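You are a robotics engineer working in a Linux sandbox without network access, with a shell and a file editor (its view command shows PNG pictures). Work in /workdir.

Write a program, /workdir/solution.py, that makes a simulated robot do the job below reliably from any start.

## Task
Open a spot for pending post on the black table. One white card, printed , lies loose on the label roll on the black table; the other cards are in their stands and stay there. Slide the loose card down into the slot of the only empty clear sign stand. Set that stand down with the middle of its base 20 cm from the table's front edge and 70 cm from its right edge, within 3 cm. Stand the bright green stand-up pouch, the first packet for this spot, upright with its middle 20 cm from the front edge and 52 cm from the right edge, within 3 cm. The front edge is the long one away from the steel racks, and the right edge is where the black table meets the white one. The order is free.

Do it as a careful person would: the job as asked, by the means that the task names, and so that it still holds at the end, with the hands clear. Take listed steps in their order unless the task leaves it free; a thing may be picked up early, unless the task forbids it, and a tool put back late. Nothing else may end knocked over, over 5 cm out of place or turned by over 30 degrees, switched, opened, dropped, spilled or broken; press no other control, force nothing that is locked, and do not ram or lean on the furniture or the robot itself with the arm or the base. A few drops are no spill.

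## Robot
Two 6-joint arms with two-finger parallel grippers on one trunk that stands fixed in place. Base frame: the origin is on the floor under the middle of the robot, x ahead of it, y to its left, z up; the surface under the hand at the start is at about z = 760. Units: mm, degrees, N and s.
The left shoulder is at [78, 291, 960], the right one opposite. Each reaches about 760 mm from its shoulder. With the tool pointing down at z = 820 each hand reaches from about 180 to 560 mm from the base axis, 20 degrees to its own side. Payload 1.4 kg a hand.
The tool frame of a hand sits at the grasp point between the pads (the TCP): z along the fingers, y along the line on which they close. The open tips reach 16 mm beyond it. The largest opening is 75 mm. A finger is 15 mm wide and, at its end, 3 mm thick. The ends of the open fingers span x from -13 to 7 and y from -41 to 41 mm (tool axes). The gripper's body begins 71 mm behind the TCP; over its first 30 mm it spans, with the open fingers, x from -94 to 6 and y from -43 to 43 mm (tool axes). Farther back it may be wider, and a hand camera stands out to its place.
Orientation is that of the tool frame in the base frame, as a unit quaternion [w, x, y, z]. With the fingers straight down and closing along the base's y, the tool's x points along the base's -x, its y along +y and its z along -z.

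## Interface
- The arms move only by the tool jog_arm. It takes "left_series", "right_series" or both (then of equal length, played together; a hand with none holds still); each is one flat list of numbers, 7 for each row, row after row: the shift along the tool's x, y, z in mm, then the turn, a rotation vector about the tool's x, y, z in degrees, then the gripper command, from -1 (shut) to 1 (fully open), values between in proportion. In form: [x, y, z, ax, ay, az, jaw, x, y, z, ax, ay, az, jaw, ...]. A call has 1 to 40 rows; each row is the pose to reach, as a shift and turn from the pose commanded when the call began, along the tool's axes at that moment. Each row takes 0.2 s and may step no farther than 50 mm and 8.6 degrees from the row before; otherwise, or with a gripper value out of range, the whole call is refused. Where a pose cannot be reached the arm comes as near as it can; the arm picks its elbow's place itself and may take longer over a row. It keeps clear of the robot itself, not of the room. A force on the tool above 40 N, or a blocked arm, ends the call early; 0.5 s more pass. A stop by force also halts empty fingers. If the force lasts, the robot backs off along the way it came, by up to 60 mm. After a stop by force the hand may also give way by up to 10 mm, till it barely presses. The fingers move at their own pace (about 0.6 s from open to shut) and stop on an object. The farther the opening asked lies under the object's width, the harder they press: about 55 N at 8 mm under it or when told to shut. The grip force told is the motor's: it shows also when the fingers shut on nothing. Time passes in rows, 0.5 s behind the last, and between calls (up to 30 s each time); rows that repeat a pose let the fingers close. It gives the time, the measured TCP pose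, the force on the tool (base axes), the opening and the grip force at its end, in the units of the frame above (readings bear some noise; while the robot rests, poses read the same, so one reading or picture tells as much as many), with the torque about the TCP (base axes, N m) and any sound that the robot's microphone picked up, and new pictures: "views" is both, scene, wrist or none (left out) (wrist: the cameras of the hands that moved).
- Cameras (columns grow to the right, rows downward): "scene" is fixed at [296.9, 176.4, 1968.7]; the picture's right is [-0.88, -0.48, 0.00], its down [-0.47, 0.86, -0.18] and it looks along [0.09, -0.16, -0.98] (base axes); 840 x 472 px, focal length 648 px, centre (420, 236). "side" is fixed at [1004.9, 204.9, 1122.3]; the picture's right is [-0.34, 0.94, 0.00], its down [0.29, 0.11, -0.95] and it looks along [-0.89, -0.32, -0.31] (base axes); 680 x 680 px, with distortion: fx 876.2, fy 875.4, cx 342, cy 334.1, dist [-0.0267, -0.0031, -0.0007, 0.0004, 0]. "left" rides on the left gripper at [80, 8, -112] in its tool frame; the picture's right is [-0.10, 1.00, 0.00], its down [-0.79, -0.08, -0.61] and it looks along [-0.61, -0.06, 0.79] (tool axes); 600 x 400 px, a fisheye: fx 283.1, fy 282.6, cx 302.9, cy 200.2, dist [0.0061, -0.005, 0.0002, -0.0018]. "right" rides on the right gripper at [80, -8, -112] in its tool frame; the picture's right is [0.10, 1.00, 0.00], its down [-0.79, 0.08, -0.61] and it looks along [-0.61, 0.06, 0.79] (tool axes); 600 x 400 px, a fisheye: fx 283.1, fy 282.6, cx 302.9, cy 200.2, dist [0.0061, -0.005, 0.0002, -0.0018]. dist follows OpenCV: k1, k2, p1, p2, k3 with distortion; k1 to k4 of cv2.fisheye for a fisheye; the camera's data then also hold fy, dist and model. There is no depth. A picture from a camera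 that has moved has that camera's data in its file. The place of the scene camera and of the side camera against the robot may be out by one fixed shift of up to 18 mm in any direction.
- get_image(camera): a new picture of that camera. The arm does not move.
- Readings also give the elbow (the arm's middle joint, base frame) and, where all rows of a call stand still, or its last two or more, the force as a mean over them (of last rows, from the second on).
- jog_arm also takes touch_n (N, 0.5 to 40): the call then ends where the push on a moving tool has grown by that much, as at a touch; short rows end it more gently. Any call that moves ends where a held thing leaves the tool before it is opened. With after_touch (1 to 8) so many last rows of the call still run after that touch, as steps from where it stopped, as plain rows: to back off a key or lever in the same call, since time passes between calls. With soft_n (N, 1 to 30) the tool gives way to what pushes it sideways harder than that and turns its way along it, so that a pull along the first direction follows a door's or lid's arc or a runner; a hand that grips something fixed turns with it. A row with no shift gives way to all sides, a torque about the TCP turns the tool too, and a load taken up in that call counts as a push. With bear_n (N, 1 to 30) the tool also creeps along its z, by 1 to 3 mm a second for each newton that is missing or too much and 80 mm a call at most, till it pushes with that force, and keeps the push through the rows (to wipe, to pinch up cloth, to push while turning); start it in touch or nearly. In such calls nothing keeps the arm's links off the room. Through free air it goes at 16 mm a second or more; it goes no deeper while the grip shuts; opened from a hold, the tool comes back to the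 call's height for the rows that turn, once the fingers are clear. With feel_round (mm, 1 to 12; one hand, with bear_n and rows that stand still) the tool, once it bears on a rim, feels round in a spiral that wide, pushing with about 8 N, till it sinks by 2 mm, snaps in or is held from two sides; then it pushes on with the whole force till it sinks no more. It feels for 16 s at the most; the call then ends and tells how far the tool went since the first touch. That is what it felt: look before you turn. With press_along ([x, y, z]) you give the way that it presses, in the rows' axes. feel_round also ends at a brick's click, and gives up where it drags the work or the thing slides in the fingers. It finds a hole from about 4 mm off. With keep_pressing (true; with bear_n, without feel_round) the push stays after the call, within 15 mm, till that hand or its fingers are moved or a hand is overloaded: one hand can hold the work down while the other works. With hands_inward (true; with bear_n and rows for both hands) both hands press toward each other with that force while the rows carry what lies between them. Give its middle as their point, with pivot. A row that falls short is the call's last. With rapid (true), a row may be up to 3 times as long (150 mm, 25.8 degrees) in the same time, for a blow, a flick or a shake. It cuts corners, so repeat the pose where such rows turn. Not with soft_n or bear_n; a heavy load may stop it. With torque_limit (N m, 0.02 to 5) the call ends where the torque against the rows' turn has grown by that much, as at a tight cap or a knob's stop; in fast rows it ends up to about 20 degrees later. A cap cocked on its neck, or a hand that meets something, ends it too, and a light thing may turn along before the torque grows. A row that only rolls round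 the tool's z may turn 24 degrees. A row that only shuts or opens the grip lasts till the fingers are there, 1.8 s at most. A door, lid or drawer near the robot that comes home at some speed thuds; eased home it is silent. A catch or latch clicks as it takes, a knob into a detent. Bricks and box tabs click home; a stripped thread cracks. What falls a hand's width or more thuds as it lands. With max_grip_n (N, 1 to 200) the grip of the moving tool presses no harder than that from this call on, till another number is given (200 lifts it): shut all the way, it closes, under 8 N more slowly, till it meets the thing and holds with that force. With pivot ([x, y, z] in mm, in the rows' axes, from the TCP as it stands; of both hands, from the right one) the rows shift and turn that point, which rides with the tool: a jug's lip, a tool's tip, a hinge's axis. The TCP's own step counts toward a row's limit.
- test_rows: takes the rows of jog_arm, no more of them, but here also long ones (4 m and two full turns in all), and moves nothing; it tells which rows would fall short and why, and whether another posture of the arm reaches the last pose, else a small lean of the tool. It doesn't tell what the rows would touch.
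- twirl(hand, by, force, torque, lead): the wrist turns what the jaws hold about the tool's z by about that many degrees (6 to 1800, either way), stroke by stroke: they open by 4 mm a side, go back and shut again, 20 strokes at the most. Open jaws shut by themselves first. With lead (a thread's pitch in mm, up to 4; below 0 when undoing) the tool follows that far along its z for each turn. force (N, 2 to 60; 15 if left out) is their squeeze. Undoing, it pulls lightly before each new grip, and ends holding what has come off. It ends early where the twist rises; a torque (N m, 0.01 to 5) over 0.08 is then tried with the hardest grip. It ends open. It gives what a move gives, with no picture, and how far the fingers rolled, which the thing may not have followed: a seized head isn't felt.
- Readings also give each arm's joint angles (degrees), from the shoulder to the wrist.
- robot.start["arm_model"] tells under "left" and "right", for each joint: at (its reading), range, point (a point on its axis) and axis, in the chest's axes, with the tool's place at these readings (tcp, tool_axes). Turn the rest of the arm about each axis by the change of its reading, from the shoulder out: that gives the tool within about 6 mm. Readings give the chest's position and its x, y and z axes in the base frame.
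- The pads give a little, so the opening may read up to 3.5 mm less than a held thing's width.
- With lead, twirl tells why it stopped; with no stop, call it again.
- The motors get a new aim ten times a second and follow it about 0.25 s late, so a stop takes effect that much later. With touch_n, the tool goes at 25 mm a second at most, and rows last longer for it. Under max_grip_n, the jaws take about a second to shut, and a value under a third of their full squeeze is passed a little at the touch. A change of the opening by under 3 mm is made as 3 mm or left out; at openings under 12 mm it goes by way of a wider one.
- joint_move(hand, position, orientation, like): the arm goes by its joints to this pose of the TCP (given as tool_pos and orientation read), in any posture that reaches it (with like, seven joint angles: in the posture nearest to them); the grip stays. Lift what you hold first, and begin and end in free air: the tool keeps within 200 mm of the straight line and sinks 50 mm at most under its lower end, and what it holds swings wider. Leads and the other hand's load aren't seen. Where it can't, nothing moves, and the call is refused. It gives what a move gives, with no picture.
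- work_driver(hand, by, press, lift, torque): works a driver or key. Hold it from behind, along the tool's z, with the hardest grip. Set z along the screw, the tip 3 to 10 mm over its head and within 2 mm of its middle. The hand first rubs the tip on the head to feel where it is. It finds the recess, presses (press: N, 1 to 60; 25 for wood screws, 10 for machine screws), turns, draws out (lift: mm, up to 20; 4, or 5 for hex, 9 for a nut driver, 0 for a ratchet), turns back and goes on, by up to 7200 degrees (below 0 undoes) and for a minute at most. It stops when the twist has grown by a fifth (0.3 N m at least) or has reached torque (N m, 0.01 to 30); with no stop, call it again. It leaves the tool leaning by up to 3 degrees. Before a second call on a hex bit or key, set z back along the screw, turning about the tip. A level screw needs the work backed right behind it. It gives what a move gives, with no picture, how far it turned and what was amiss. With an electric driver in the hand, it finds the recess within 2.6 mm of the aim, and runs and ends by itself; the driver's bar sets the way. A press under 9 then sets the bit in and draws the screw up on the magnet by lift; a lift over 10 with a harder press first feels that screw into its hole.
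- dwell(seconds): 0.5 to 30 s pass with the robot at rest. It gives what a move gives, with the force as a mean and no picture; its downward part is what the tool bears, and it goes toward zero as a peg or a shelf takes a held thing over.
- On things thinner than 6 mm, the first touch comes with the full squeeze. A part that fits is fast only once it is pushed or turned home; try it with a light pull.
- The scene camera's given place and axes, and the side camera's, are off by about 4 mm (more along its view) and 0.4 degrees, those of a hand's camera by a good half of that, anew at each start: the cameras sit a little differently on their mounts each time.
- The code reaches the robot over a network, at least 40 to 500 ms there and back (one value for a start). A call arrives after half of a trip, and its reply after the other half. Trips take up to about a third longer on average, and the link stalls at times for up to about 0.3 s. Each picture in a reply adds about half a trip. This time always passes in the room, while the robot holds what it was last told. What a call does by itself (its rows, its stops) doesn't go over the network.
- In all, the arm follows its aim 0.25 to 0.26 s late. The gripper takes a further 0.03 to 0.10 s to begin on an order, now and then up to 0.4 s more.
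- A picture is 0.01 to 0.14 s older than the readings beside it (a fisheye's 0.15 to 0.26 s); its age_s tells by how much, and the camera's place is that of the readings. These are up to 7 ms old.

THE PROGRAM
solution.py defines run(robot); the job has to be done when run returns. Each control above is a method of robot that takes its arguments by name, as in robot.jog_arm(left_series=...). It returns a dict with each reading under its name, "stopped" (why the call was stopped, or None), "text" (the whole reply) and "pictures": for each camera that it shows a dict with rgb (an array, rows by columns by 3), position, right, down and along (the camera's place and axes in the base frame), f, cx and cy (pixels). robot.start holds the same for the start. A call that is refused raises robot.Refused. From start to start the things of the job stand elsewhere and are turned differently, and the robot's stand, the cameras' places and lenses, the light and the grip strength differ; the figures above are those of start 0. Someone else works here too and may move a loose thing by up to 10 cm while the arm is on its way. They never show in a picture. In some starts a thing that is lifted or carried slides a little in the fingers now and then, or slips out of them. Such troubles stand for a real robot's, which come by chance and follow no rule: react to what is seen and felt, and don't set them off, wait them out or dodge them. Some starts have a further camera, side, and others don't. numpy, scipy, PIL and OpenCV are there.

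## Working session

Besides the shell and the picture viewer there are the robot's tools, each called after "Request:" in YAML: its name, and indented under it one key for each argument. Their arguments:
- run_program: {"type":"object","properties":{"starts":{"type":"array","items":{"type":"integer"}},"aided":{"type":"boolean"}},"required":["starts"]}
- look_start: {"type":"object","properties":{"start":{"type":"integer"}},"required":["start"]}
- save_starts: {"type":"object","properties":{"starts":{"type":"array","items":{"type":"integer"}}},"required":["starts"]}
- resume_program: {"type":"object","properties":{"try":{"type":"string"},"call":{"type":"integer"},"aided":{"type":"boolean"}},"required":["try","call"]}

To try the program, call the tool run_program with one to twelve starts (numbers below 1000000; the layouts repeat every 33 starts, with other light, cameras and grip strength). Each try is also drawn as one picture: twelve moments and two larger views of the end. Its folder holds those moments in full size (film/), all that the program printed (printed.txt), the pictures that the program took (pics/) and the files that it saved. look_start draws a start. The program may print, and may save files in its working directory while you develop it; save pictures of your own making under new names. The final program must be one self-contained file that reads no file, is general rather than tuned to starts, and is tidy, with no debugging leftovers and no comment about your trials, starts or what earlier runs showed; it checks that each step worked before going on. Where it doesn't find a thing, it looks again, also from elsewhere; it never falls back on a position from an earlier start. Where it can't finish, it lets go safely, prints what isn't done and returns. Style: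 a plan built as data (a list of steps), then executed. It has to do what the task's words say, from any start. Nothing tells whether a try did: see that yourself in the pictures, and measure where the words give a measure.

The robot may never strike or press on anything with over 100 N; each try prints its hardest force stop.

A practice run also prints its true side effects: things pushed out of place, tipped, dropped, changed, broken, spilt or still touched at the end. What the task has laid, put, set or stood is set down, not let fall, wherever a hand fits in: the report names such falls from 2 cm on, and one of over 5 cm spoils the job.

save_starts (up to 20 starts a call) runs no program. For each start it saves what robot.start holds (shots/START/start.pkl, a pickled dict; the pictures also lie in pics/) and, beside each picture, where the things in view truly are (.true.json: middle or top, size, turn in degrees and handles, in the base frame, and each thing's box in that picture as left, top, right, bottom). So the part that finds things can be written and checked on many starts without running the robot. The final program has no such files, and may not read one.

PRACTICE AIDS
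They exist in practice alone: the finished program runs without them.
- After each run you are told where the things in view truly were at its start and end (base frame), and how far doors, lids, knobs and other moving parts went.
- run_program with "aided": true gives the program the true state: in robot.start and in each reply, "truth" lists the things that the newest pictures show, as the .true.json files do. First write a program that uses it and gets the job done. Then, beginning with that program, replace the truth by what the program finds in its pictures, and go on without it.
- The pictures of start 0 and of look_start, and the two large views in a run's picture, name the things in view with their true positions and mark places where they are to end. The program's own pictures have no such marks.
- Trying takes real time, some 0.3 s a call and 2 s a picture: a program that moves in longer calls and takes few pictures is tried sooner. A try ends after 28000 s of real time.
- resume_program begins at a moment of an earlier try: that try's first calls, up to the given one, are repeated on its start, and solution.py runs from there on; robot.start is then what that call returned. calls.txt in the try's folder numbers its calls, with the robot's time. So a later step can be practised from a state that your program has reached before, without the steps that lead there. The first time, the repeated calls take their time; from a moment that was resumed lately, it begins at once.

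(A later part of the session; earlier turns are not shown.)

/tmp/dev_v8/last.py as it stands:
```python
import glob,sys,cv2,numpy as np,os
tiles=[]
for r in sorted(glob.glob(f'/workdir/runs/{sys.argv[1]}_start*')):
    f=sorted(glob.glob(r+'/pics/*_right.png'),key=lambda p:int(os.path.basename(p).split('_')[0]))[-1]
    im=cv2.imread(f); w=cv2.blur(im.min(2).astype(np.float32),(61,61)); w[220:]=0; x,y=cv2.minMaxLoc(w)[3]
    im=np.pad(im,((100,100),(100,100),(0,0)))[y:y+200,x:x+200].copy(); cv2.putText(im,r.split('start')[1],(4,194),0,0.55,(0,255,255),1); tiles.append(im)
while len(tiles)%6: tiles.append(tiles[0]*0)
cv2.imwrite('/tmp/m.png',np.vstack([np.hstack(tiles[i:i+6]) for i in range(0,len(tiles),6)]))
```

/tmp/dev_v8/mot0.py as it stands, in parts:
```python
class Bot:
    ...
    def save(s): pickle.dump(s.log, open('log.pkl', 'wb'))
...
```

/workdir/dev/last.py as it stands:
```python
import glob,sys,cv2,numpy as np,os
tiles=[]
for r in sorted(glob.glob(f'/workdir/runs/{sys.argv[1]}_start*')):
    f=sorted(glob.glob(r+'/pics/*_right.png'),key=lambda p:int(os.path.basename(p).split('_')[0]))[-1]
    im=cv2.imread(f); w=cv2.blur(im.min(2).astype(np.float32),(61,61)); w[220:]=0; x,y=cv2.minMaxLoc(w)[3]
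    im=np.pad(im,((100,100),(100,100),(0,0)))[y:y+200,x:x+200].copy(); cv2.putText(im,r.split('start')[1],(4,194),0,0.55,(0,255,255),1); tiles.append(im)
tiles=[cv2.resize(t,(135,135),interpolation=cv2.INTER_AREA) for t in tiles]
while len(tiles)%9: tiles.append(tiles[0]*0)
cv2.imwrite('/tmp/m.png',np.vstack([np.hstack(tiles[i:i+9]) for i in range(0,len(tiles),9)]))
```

```bash
cd /workdir && cmp solution.py /tmp/solution_024.py && echo same; grep -n -i 'debug\|truth\|trial\|open(\|pickle\|#D' solution.py; grep -n '^import\|^from' solution.py | tr '\n' ';'; echo; grep -l Trouble runs/02[456]_start*/printed.txt; rm -f /tmp/m.png; sed -i 's/while len(tiles)%6: /tiles=[cv2.resize(t,(135,135),interpolation=cv2.INTER_AREA) for t in tiles]\nwhile len(tiles)%9: /; s/tiles\[i:i+6\]) for i in range(0,len(tiles),6)/tiles[i:i+9]) for i in range(0,len(tiles),9)/' dev/last.py; python3 dev/last.py '02[456]'
```

```text
same
6:import contextlib;7:import copy;8:import itertools;9:from collections import namedtuple;11:import cv2;12:import numpy as np;13:from scipy.optimize import least_squares;14:from scipy.spatial.transform import Rotation;
runs/024_start3009/printed.txt
runs/026_start3026/printed.txt
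runs/026_start3028/printed.txt
runs/026_start3033/printed.txt
```

View /tmp/m.png

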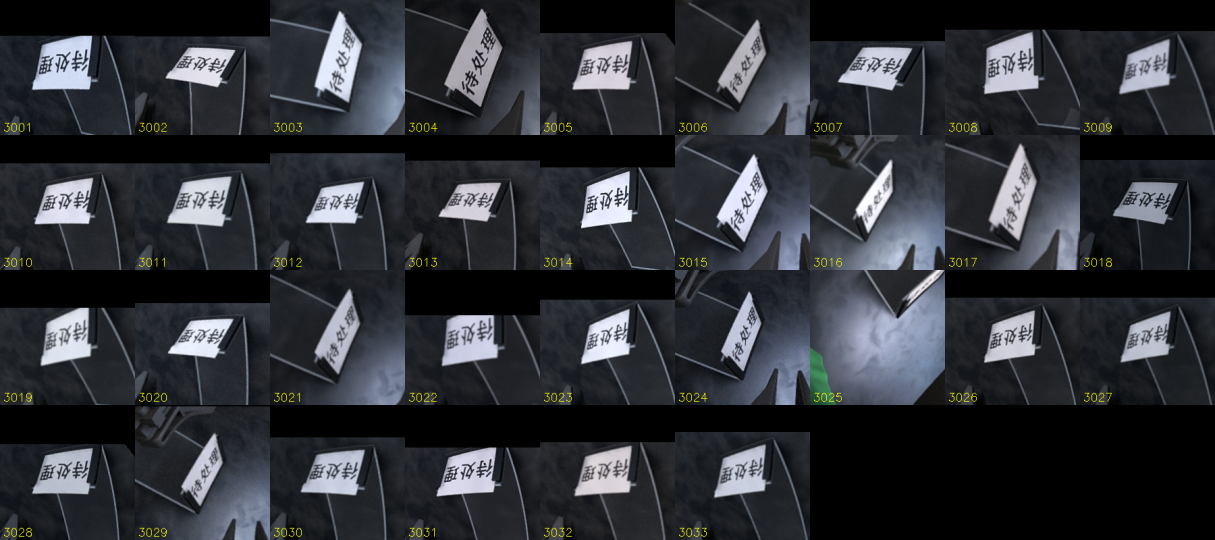

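```bash
cd /workdir; cmp solution.py /tmp/solution_024.py && echo same; ls runs | tail -5; cat runs/026_start3028/printed.txt; ls runs/026_start3028/pics | head -80; cat runs/026_start3028/calls.txt | head -120
```

```text
same
026_start3029
026_start3030
026_start3031
026_start3032
026_start3033
Trouble: the card is not in the hand
Done.
000_left.json
000_left.png
000_right.json
000_right.png
000_scene.json
000_scene.png
000_side.json
000_side.png
006_scene.json
006_scene.png
007_right.json
007_right.png
008_scene.json
008_scene.png
009_left.json
009_left.png
012_left.json
012_left.png
013_scene.json
013_scene.png
015_left.json
015_left.png
021_left.json
021_left.png
022_scene.json
022_scene.png
026_left.json
026_left.png
028_right.json
028_right.png
033_left.json
033_left.png
036_scene.json
036_scene.png
038_right.json
038_right.png
039_scene.json
039_scene.png
041_right.json
041_right.png
047_right.json
047_right.png
048_scene.json
048_scene.png
058_right.json
058_right.png
059_left.json
059_left.png
064_right.json
064_right.png
067_scene.json
067_scene.png
068_scene.json
068_scene.png
071_left.json
071_left.png
081_left.json
081_left.png
084_left.json
084_left.png
085_right.json
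085_right.png
089_scene.json
089_scene.png
097_scene.json
097_scene.png
098_scene.json
098_scene.png
101_left.json
101_left.png
108_left.json
108_left.png
111_left.json
111_left.png
112_right.json
112_right.png
114_left.json
114_left.png
115_right.json
115_right.png
1 0.9 s joint_move
2 5.0 s jog_arm
3 6.1 s joint_move
4 8.9 s jog_arm
5 9.3 s get_image
6 12.0 s get_image
7 12.8 s get_image
8 13.6 s get_image
9 19.9 s jog_arm
10 20.3 s get_image
11 20.8 s get_image
12 22.7 s jog_arm
13 23.1 s get_image
14 25.2 s jog_arm
15 26.4 s jog_arm
16 27.5 s jog_arm
17 29.5 s jog_arm
18 29.9 s get_image
19 30.4 s get_image
20 32.4 s jog_arm
21 33.9 s jog_arm
22 35.1 s jog_arm
23 35.5 s get_image
24 36.1 s get_image
25 38.8 s jog_arm
26 40.5 s jog_arm
27 42.8 s jog_arm
28 43.1 s get_image
29 48.7 s jog_arm
30 49.0 s get_image
31 53.0 s jog_arm
32 53.4 s get_image
33 53.9 s get_image
34 56.1 s jog_arm
35 56.4 s get_image
36 58.9 s jog_arm
37 63.2 s jog_arm
38 64.2 s jog_arm
39 66.3 s jog_arm
40 66.6 s get_image
41 67.2 s get_image
42 69.3 s jog_arm
43 70.8 s jog_arm
44 72.3 s jog_arm
45 73.7 s jog_arm
46 75.1 s jog_arm
47 76.6 s jog_arm
48 77.6 s jog_arm
49 78.0 s get_image
50 78.5 s get_image
51 80.9 s jog_arm
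52 82.3 s jog_arm
53 85.1 s jog_arm
54 85.5 s get_image
55 90.4 s jog_arm
56 90.8 s get_image
57 91.7 s get_image
58 101.6 s jog_arm
59 102.0 s get_image
60 106.8 s jog_arm
61 108.2 s jog_arm
62 110.3 s jog_arm
63 111.9 s jog_arm
64 113.1 s jog_arm
65 115.2 s jog_arm
66 119.8 s jog_arm
67 120.1 s get_image
68 127.1 s jog_arm
69 127.5 s get_image
70 128.0 s get_image
71 134.3 s jog_arm
72 140.6 s jog_arm
73 141.0 s get_image
74 150.1 s jog_arm
75 153.0 s jog_arm
76 154.7 s jog_arm
77 159.4 s jog_arm
78 167.7 s jog_arm
79 168.0 s get_image
80 168.8 s get_image
81 178.7 s jog_arm
82 179.1 s get_image
83 184.0 s jog_arm
84 186.1 s jog_arm
85 187.3 s jog_arm
86 189.3 s jog_arm
87 193.9 s jog_arm
88 194.2 s get_image
89 201.0 s jog_arm
90 201.3 s get_image
91 201.9 s get_image
92 204.9 s jog_arm
93 205.3 s get_image
94 205.8 s get_image
95 209.0 s jog_arm
96 209.3 s get_image
97 209.9 s get_image
98 212.1 s jog_arm
99 212.4 s get_image
100 213.0 s get_image
101 216.8 s jog_arm
102 217.2 s get_image
103 217.7 s get_image
104 221.1 s jog_arm
105 221.5 s get_image
106 222.0 s get_image
107 224.4 s jog_arm
108 226.3 s jog_arm
109 226.7 s get_image
110 227.2 s get_image
111 232.0 s jog_arm
112 238.1 s jog_arm
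113 238.5 s get_image
```

```bash
cd /workdir; grep -n "not in the hand" -B40 -A10 solution.py | head -200; python3 - <<'E'
from PIL import Image, ImageDraw
import glob
fs=sorted(glob.glob('runs/026_start3028/pics/*.png'))
print([f.split('/')[-1] for f in fs])
fs=[f for f in fs if int(f.split('/')[-1][:3])<=48 and 'side' not in f]
W,H=450,300
n=len(fs);c=4;r=(n+c-1)//c
m=Image.new('RGB',(W*c,H*r))
for i,f in enumerate(fs):
    im=Image.open(f).convert('RGB').resize((W,H));ImageDraw.Draw(im).text((4,4),f.split('/')[-1],fill=(255,255,0));m.paste(im,(i%c*W,i//c*H))
m.save('/tmp/m28.png')
E
```

```text
1283-
1284-        need = min(ROOM, room(ends) - 2)
1285-        routes = [ends]
1286-        for axis, line in itertools.product((0, 1), range(-200, 201, 20)):
1287-            bends = ends.copy()
1288-            bends[:, axis] = ends[0, axis] + line
1289-            routes.append(np.array([ends[0], *bends, ends[1]]))
1290-        for route in sorted(routes, key=lambda spots: norm(np.diff(spots[:, :2], axis=0)).sum()):
1291-            if room(np.vstack([np.linspace(a, b, 14) for a, b in zip(route, route[1:])])) >= need:
1292-                return [on_table(*spot, CARRY_HEIGHT) for spot in route]
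1293-        return [on_table(*spot, CARRY_HEIGHT + (POUCH_HEIGHT if thing == 'stand' else ROLL_HEIGHT)) for spot in ends]
1294-
1295-    def reach_for(self, thing, target):
1296-        """Brings a hand up to a thing, starting over for as long as things turn out to have moved."""
1297-        for look_anew in (False, True, False, True, False):
1298-            if look_anew or thing not in self.seen:
1299-                self.locate(thing)
1300-            if self.room_for(thing, [target]) < 0:
1301-                raise Failed(f'the spot for the {thing} is not free')
1302-            grasp, room = self.choose_grasp(thing, target)
1303-            arm = self.arms[grasp.hand]
1304-            self.look_out(OTHER[arm.hand])
1305-            aimed = self.belief[thing] @ grasp.frame
1306-            self.travel(arm, arm.solve(aimed @ back(grasp.approach + 20), arm.chain.at), gap=grasp.gap)
1307-            for nearer, leeway in ((True, 22), (False, 10)):
1308-                view = self.view(arm.hand)
1309-                if nearer and thing not in self.glance('scene'):
1310-                    self.belief.loosen(thing, (15, 15, 0, 0, 0, 4))
1311-                if not self.find(view, thing):
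1312-                    raise Failed(f'lost sight of the {thing}')
1313-                before, aimed = aimed, self.belief[thing] @ grasp.frame
1314-                if norm(between(before, aimed)) > leeway or self.room_beside(thing, grasp, [aimed]) < room - 4:
1315-                    break
1316-                if not nearer:
1317-                    return grasp
1318-                arm.line(aimed @ back(grasp.approach), step=12)
1319-        raise Failed(f'the {thing} does not stay in place')
1320-
1321-    def check_held(self, arm, thing):
1322-        if arm.gap < 1.2 or not self.find(self.view(arm.hand), thing):
1323:            raise Failed(f'the {thing} is not in the hand')
1324-
1325-    def holding_at(self, thing, spot):
1326-        """The tool's pose that holds a thing at a spot, leaning back a little if the arm's reach calls for it."""
1327-        arm, grip = self.arms[self.belief.holder[thing]], inv(self.belief.values[thing])
1328-        return arm.first_in_reach(pose(spot[:3, 3], rot([0, -lean, 0]) @ spot[:3, :3]) @ grip
1329-                                  for lean in (0, 2, 4, -3, 7, 10))
1330-
1331-    def carry(self, thing, tools, step):
1332-        """Moves a held thing in short legs, and no farther once the gap of the fingers tells of a slide."""
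1333-        belief = self.belief
--
1442-        arm.line(up(CARD_LIFT) @ pinch, step=8)
1443-
1444-    def put_card_back(self):
1445-        """Lays the card on the roll again, unless the scene camera shows that it never left."""
1446-        belief, arm = self.belief, self.arms['left']
1447-        (*way, pinch), frame = self.taken
1448-        lay = pinch @ inv(frame)
1449-        on_roll = on_table(*lay[:2, 3], heading(lay), ROLL_HEIGHT + CARD_THICKNESS / 2), (4, 4, 0, 0, 0, 4)
1450-        view, held = next(self.views_around()), belief.snapshot()
1451-        belief.reset('card', *on_roll)
1452-        if not self.find(view, 'card'):
1453-            belief.restore(held)
1454-            self.travel(arm, arm.solve(up(CARD_LIFT) @ pinch, LEVEL_POSTURE))
1455-            arm.line(up(2) @ pinch, step=4)
1456-            arm.grip(CARD_GAP)
1457-            belief.reset('card', *on_roll)
1458-            arm.line(*reversed(way), step=8)
1459-
1460-    def over_slot(self, stroke):
1461-        """The tool's pose that holds the card as a stroke asks."""
1462-        corner = pose(stroke[:3]) @ turn(x=-stroke.twist) @ turn(z=-stroke.skew)
1463-        return self.belief['stand'] @ MOUTH @ corner @ inv(LEADING_CORNER) @ inv(self.belief.values['card'])
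1464-
1465-    def card_in_slot(self):
1466-        return between(self.belief['stand'] @ MOUTH, self.belief['card'] @ LEADING_CORNER)
1467-
1468-    def watch_slot(self, tools):
1469-        """Aims the right hand's camera at the slot, out of the way of the left hand at these poses."""
1470-        target, eye = apply(self.belief['stand'], [(34, 0, 60), (95, -90, 220)])
1471-        self.watch(self.arms['right'], target, eye, [self.arms['left'].solve(tool) for tool in tools])
1472-
1473-    def look_at_slot(self):
1474-        """Finds stand and card anew, as either gives way at a touch. Returns the picture of the card's face."""
1475-        self.belief.loosen('stand', (1.5, 1.5, 0, 0, 0, 1))
1476-        self.belief.loosen('card', (0.5, 0.5, 0, 0, 0, 0.5))
1477-        edge_on, face_on = self.view('left'), self.view('right')
1478-        if not any([self.find(edge_on, 'stand'), self.find(face_on, 'stand')]):
1479-            raise Failed('lost sight of the stand')
1480-        if not self.find(face_on, 'card'):
1481-            self.seen.discard('card')
1482:            raise Failed('the card is not in the hand')
1483-        return face_on
1484-
1485-    def under_lips(self, view):
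1486-        """The near lip must cover the card. The far one hardly shows, so there the card's height counts too."""
1487-        depth, _, height = self.card_in_slot()[:3]
1488-        far, near = lip_cover(view, inv(self.belief.camera(view.camera)) @ self.belief['card'], depth)
1489-        return bool(depth > 15 and near > 1.5 and (far > 1.0 or height < 3.0))
1490-
1491-    def thread_card(self):
1492-        arm = self.arms['left']
['000_left.png', '000_right.png', '000_scene.png', '000_side.png', '006_scene.png', '007_right.png', '008_scene.png', '009_left.png', '012_left.png', '013_scene.png', '015_left.png', '021_left.png', '022_scene.png', '026_left.png', '028_right.png', '033_left.png', '036_scene.png', '038_right.png', '039_scene.png', '041_right.png', '047_right.png', '048_scene.png', '058_right.png', '059_left.png', '064_right.png', '067_scene.png', '068_scene.png', '071_left.png', '081_left.png', '084_left.png', '085_right.png', '089_scene.png', '097_scene.png', '098_scene.png', '101_left.png', '108_left.png', '111_left.png', '112_right.png', '114_left.png', '115_right.png', '117_left.png', '118_right.png', '121_left.png', '122_right.png', '124_left.png', '125_right.png', '127_left.png', '128_right.png', '132_left.png', '133_right.png', '137_scene.png']
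```

View /tmp/m28.png

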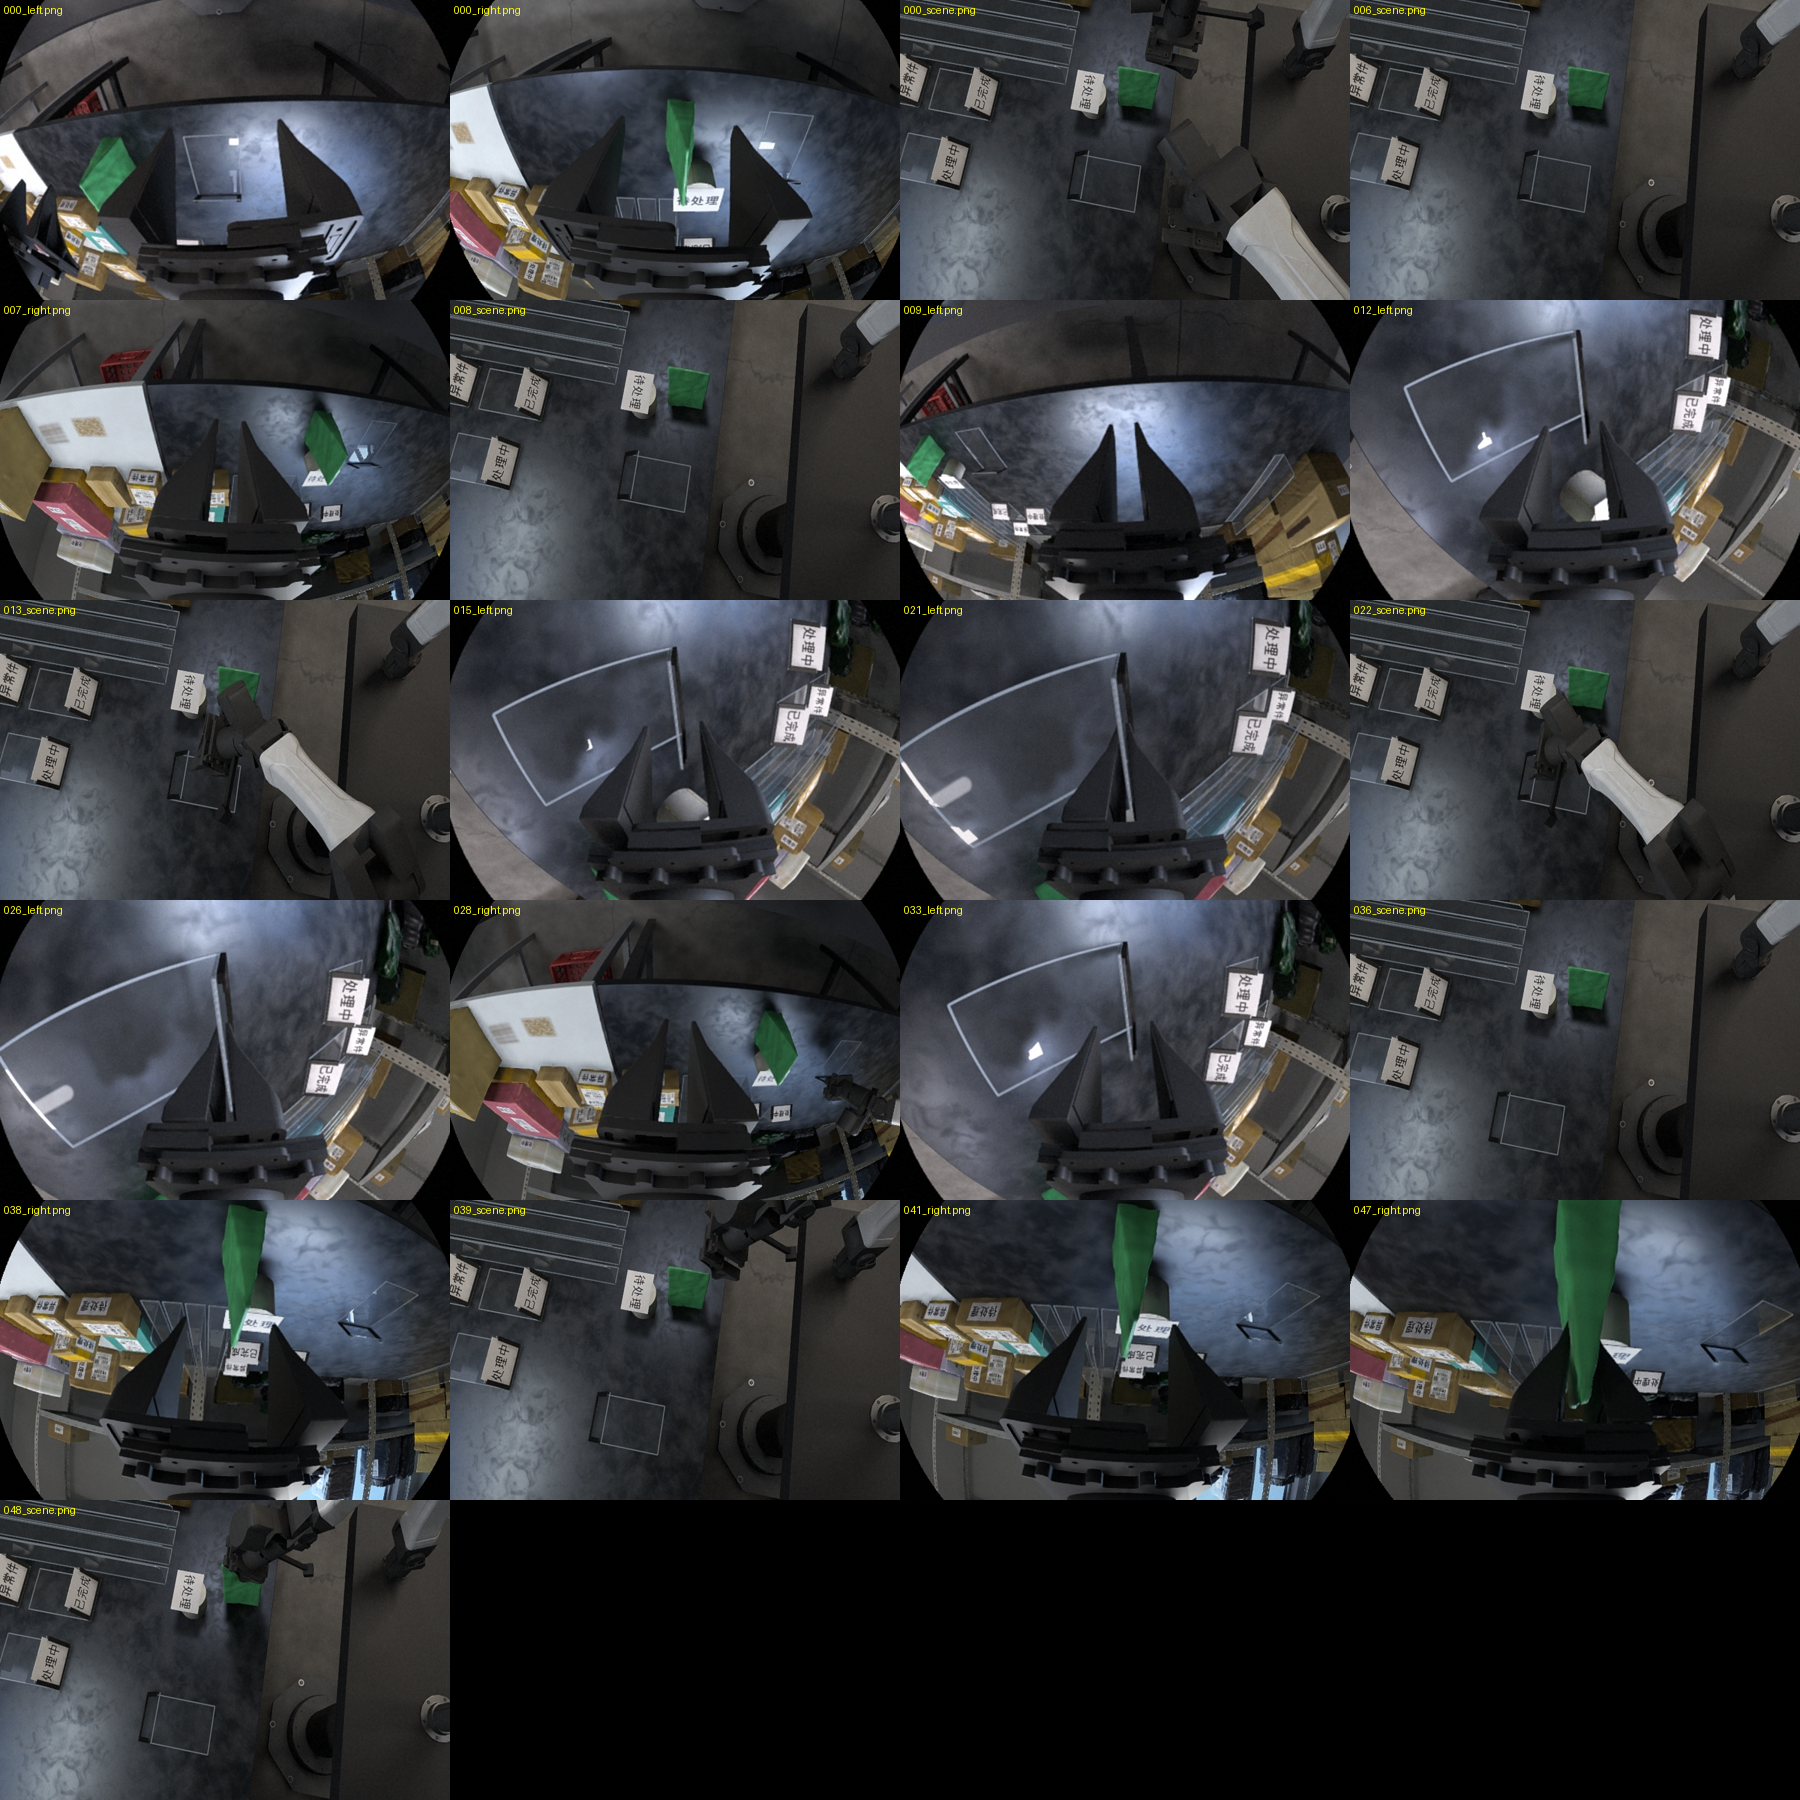

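```bash
cd /workdir; sed -n 1405,1444p solution.py; python3 - <<'E'
from PIL import Image, ImageDraw
import glob
fs=sorted(glob.glob('runs/026_start3028/pics/*.png'))
fs=[f for f in fs if 67<=int(f.split('/')[-1][:3])<=115 or int(f.split('/')[-1][:3])>=133]
W,H=480,320
n=len(fs);c=4;r=(n+c-1)//c
m=Image.new('RGB',(W*c,H*r))
for i,f in enumerate(fs):
    im=Image.open(f).convert('RGB').resize((W,H));ImageDraw.Draw(im).text((4,4),f.split('/')[-1],fill=(255,255,0));m.paste(im,(i%c*W,i//c*H))
m.save('/tmp/m28b.png')
E
```

```text
        return [], []

    def way_to_card(self):
        """The flattest way in that passes the other things, and its pinch."""
        arm, card, ways = self.arms['left'], self.belief['card'], []
        for rank, frame in enumerate(card_pinches(inv(card) @ self.belief['roll'])):
            tools, path = self.way_in(card @ frame)
            if tools:
                room = min(self.clearance(arm, angles, CARD_GAP, skip=('card', 'roll')) for angles in path)
                dip = between(card @ frame, tools[-1])[3]
                if room > -2 and dip < 19:
                    ways.append((dip + 3 * rank + 2 * max(0, 5 - room), tools, frame))
        if not ways:
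            raise Failed('no clear way to pinch the card')
        return min(ways, key=lambda way: way[0])[1:]

    def take_card(self):
        """The left hand pinches the corner of the card that juts out over the roll."""
        belief, arm = self.belief, self.arms['left']
        self.locate('card')
        for _ in range(4):
            aimed = belief['card']
            self.travel(arm, arm.solve(self.way_to_card()[0][0], LEVEL_POSTURE), gap=CARD_GAP)
            view = self.view('left')
            if not self.find(view, 'card'):
                raise Failed('lost sight of the card')
            self.refine(view, [])
            if norm(between(aimed, belief['card'])) < 20:
                break
        (*way, pinch), frame = self.taken = self.way_to_card()
        arm.line(*way, step=10)
        arm.settle(way[-1], within=4)
        arm.line(pinch, step=4)
        arm.settle(pinch, within=2)
        arm.grip(0.0, max_grip_n=200)
        belief.reset('card', inv(frame), (2.5, 2.5, 0.5, 0.5, 0.5, 3), 'left')
        self.seen.discard('card')
        arm.line(up(CARD_LIFT) @ pinch, step=8)

    def put_card_back(self):
```

View /tmp/m28b.png

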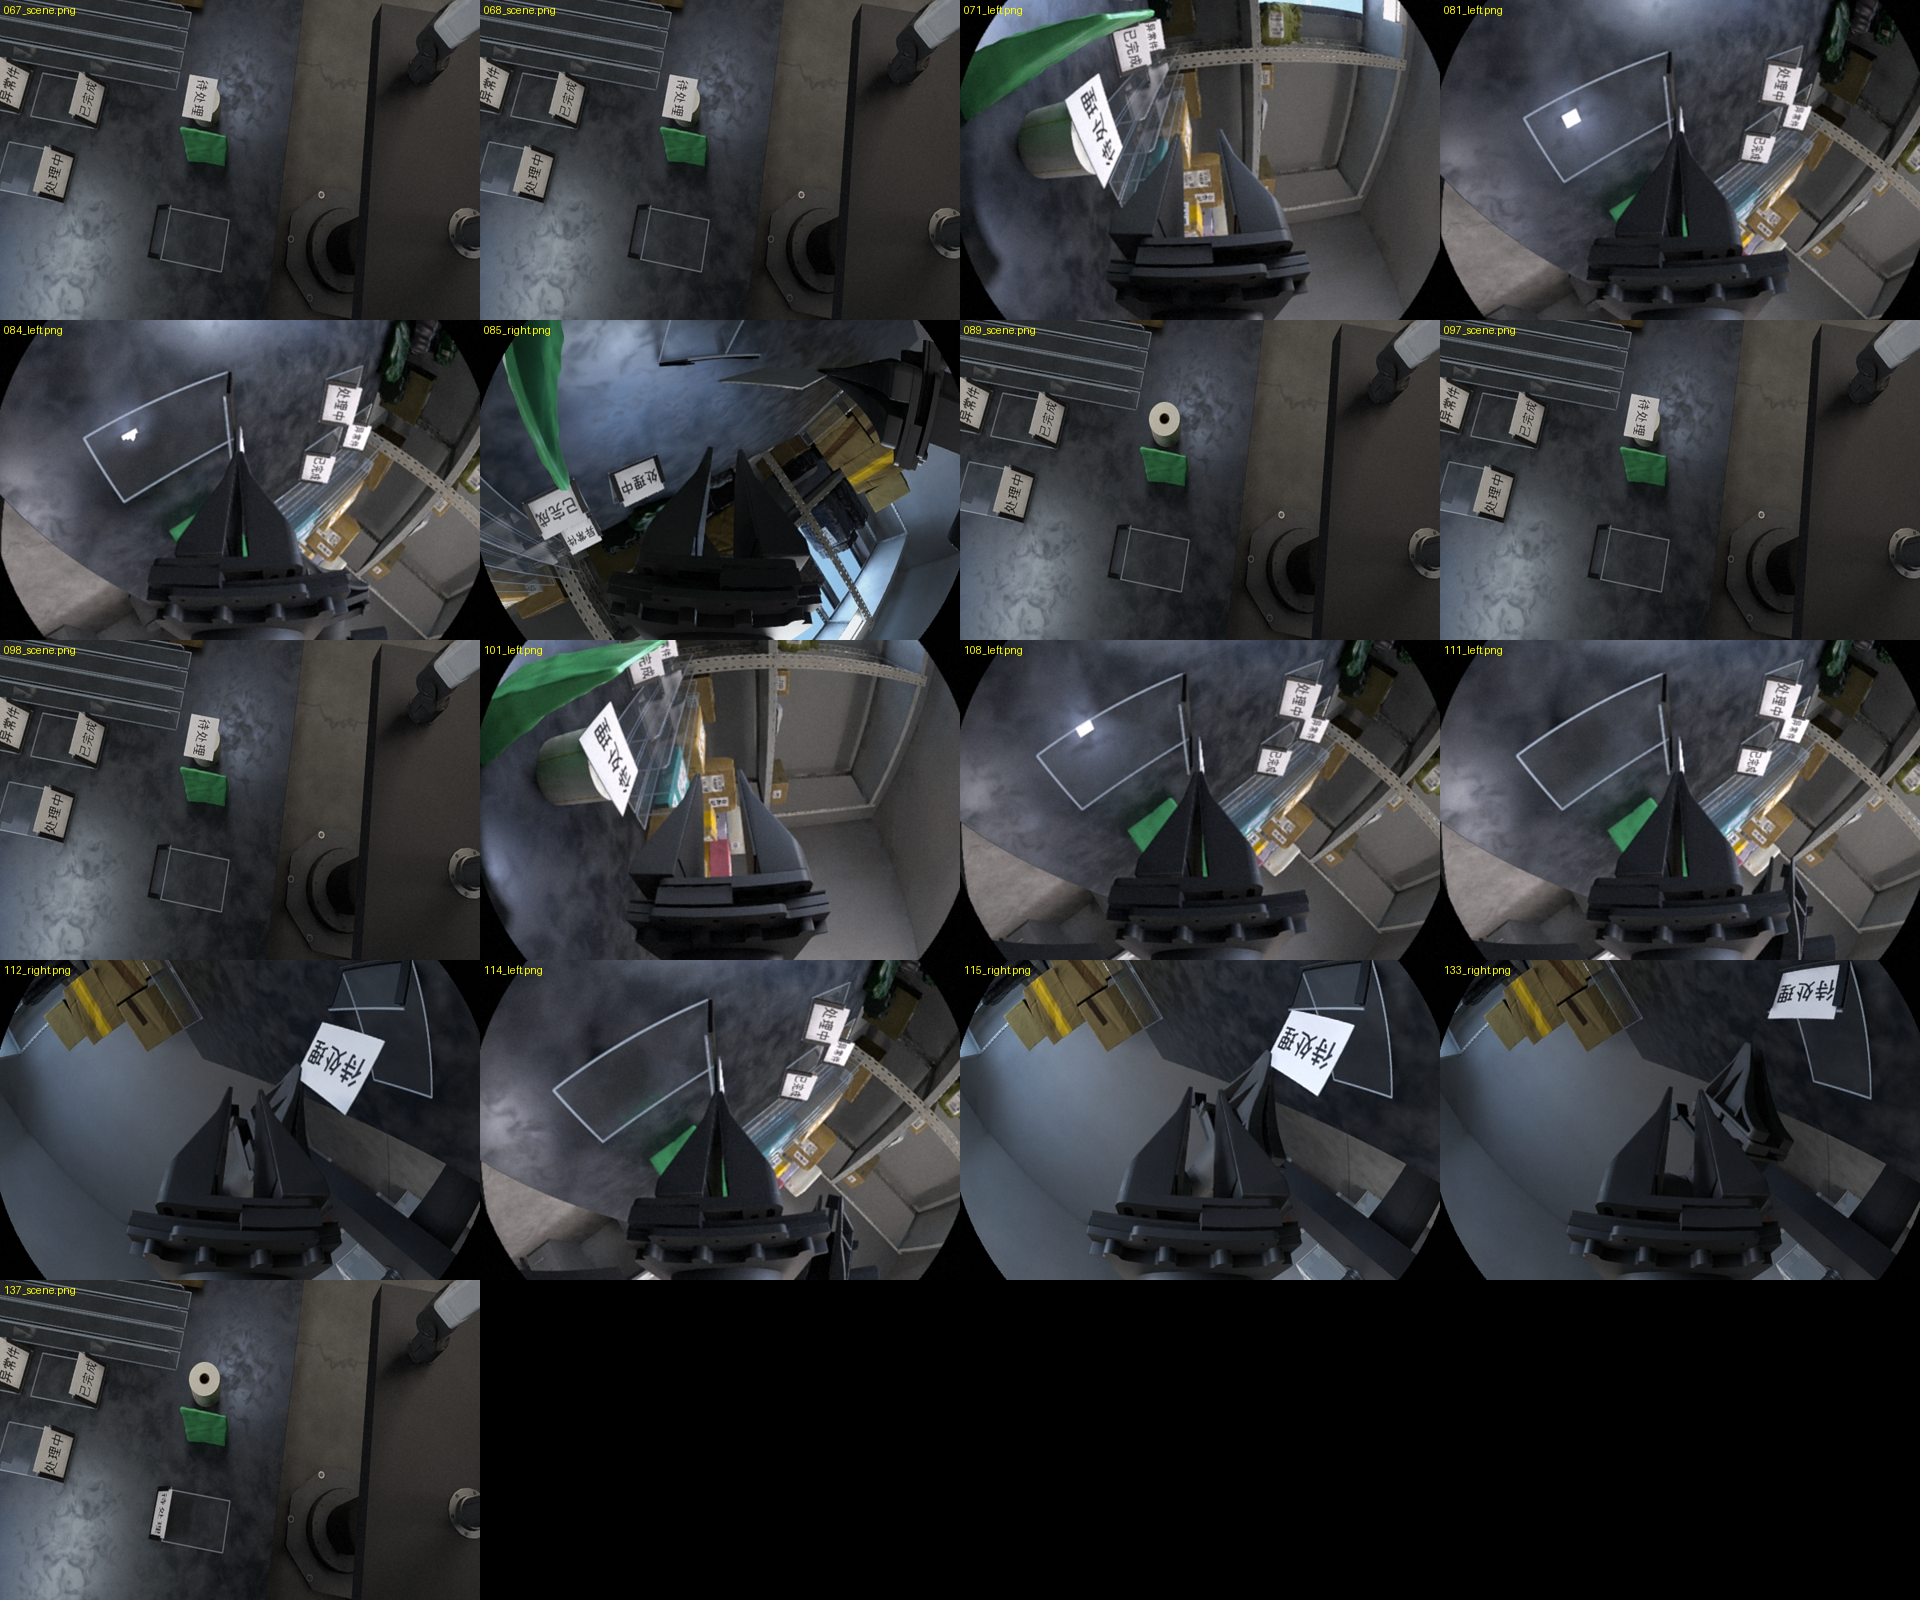

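```bash
cd /workdir; ls dev; cat dev/build.sh; grep -n "def watch" -A45 solution.py | sed -n 1,70p
```

```text
base.py
build.sh
cmp.py
debug.py
drill1.py
drill2.py
e1.py
e2.py
ed.py
ev.py
gaps.py
ksim.py
lagdata.py
last.py
lg.sh
lib.py
miss.py
mkev.py
mot0.py
moves.py
p1_geo.py
p2_vis.py
p3_belief.py
p4_arm.py
p5_job.py
pics.py
rel.py
repic.py
show.py
slides.py
sum.sh
t1.py
t10.py
t11.py
t12.py
t13.py
t14.py
t15.py
t16.py
t17.py
t18.py
t19.py
t2.py
t20.py
t3.py
t4.py
t5.py
t6.py
t7.py
t8.py
t9.py
tail.py
vis0.py
x1.py
zoom.py
#!/bin/bash
cd /workdir/dev
if [ "$1" = final ]; then cat p1_geo.py p2_vis.py p3_belief.py p4_arm.py p5_job.py | grep -v '#D$' > ../solution.py
else cat p1_geo.py debug.py p2_vis.py p3_belief.py p4_arm.py p5_job.py tail.py > ../solution.py; [ "$1" = noside ] && sed -i 's/^SIDE_PICTURES = True/SIDE_PICTURES = False/' ../solution.py; fi
python3 -m py_compile ../solution.py
1213:    def watch(self, arm, target, eye, busy):
1214-        """Brings a hand's camera as near to a place as it can get, looking at a target past the fingers.
1215-
1216-        It leaves room for the other arm in all the postures in which that one will be busy.
1217-        """
1218-        other = self.arms[OTHER[arm.hand]]
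1219-        taken = [other.balls(posture) for posture in busy]
1220-
1221-        def faults(angles):
1222-            camera = arm.tool_at(angles) @ MOUNTS[arm.hand]
1223-            bearing = unit(apply(inv(camera), target)) - unit([0, -0.42, 1])
1224-            own = arm.balls(angles)
1225-            room = min(self.clearance(arm, angles) + 10, *(gap_between(own, balls) for balls in taken))
1226-            return np.r_[(camera[:3, 3] - eye) / 25, bearing * [4, 25, 10], (angles - arm.chain.at) / 90,
1227-                         max(0.0, 42 - room) / 3]
1228-
1229-        starts = [np.array([35, 45, 60, 25, 60, roll], float) for roll in (-90, 0, 90)]
1230-        best = min((least_squares(faults, start, bounds=(arm.chain.low, arm.chain.high), max_nfev=25)
1231-                    for start in starts), key=lambda result: result.cost)
1232-        self.travel(arm, best.x)
1233-
1234-    def withdraw(self, arm, distance):
1235-        """Backs a hand out along its fingers, bearing off as far as the arm's reach calls for."""
1236-        backed = arm.tool_at(arm.aim) @ back(distance)
1237-        asides = np.array([(0, 0, 0), (-0.25, 0, 0), (0.3, 0, 0.3), (-0.5, 0, 0), (0.6, 0, 0.6), (1, 0, 1)])
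1238-        arm.line(arm.first_in_reach(pose(aside) @ backed for aside in distance * asides), step=10)
1239-
1240-    # ---- the stand and the pouch
1241-
1242-    def load(self, thing):
1243-        return [thing, 'card'] if thing == 'stand' and self.in_slot else [thing]
1244-
1245-    def room_beside(self, thing, grasp, tools):
1246-        """The least distance of the grasping arm from the other things, with its tool at these poses."""
1247-        arm, skip = self.arms[grasp.hand], ['table', *self.load(thing)]
1248-        return min(self.clearance(arm, arm.solve(tool, arm.chain.at), grasp.gap, skip) for tool in tools)
1249-
1250-    def choose_grasp(self, thing, target):
1251-        """The first grasp that an arm can take and carry to the target with ROOM, else the roomiest; and its room."""
1252-        best, most = None, 0.0
1253-        for grasp in GRASPS[thing]():
1254-            arm = self.arms[grasp.hand]
1255-            tools = [self.belief[thing] @ grasp.frame @ back(grasp.approach + away) for away in (-30, 25)]
1256-            tools += [pose([4, 0, lift]) @ place @ grasp.frame
1257-                      for place in (self.belief[thing], target) for lift in (-4, CARRY_HEIGHT + 3)]
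1258-            if most < ROOM and all(arm.reaches(tool, arm.chain.at) for tool in tools):
--
1468:    def watch_slot(self, tools):
1469-        """Aims the right hand's camera at the slot, out of the way of the left hand at these poses."""
1470-        target, eye = apply(self.belief['stand'], [(34, 0, 60), (95, -90, 220)])
1471-        self.watch(self.arms['right'], target, eye, [self.arms['left'].solve(tool) for tool in tools])
1472-
1473-    def look_at_slot(self):
1474-        """Finds stand and card anew, as either gives way at a touch. Returns the picture of the card's face."""
1475-        self.belief.loosen('stand', (1.5, 1.5, 0, 0, 0, 1))
1476-        self.belief.loosen('card', (0.5, 0.5, 0, 0, 0, 0.5))
1477-        edge_on, face_on = self.view('left'), self.view('right')
1478-        if not any([self.find(edge_on, 'stand'), self.find(face_on, 'stand')]):
1479-            raise Failed('lost sight of the stand')
1480-        if not self.find(face_on, 'card'):
1481-            self.seen.discard('card')
1482-            raise Failed('the card is not in the hand')
1483-        return face_on
1484-
1485-    def under_lips(self, view):
1486-        """The near lip must cover the card. The far one hardly shows, so there the card's height counts too."""
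1487-        depth, _, height = self.card_in_slot()[:3]
1488-        far, near = lip_cover(view, inv(self.belief.camera(view.camera)) @ self.belief['card'], depth)
1489-        return bool(depth > 15 and near > 1.5 and (far > 1.0 or height < 3.0))
1490-
```

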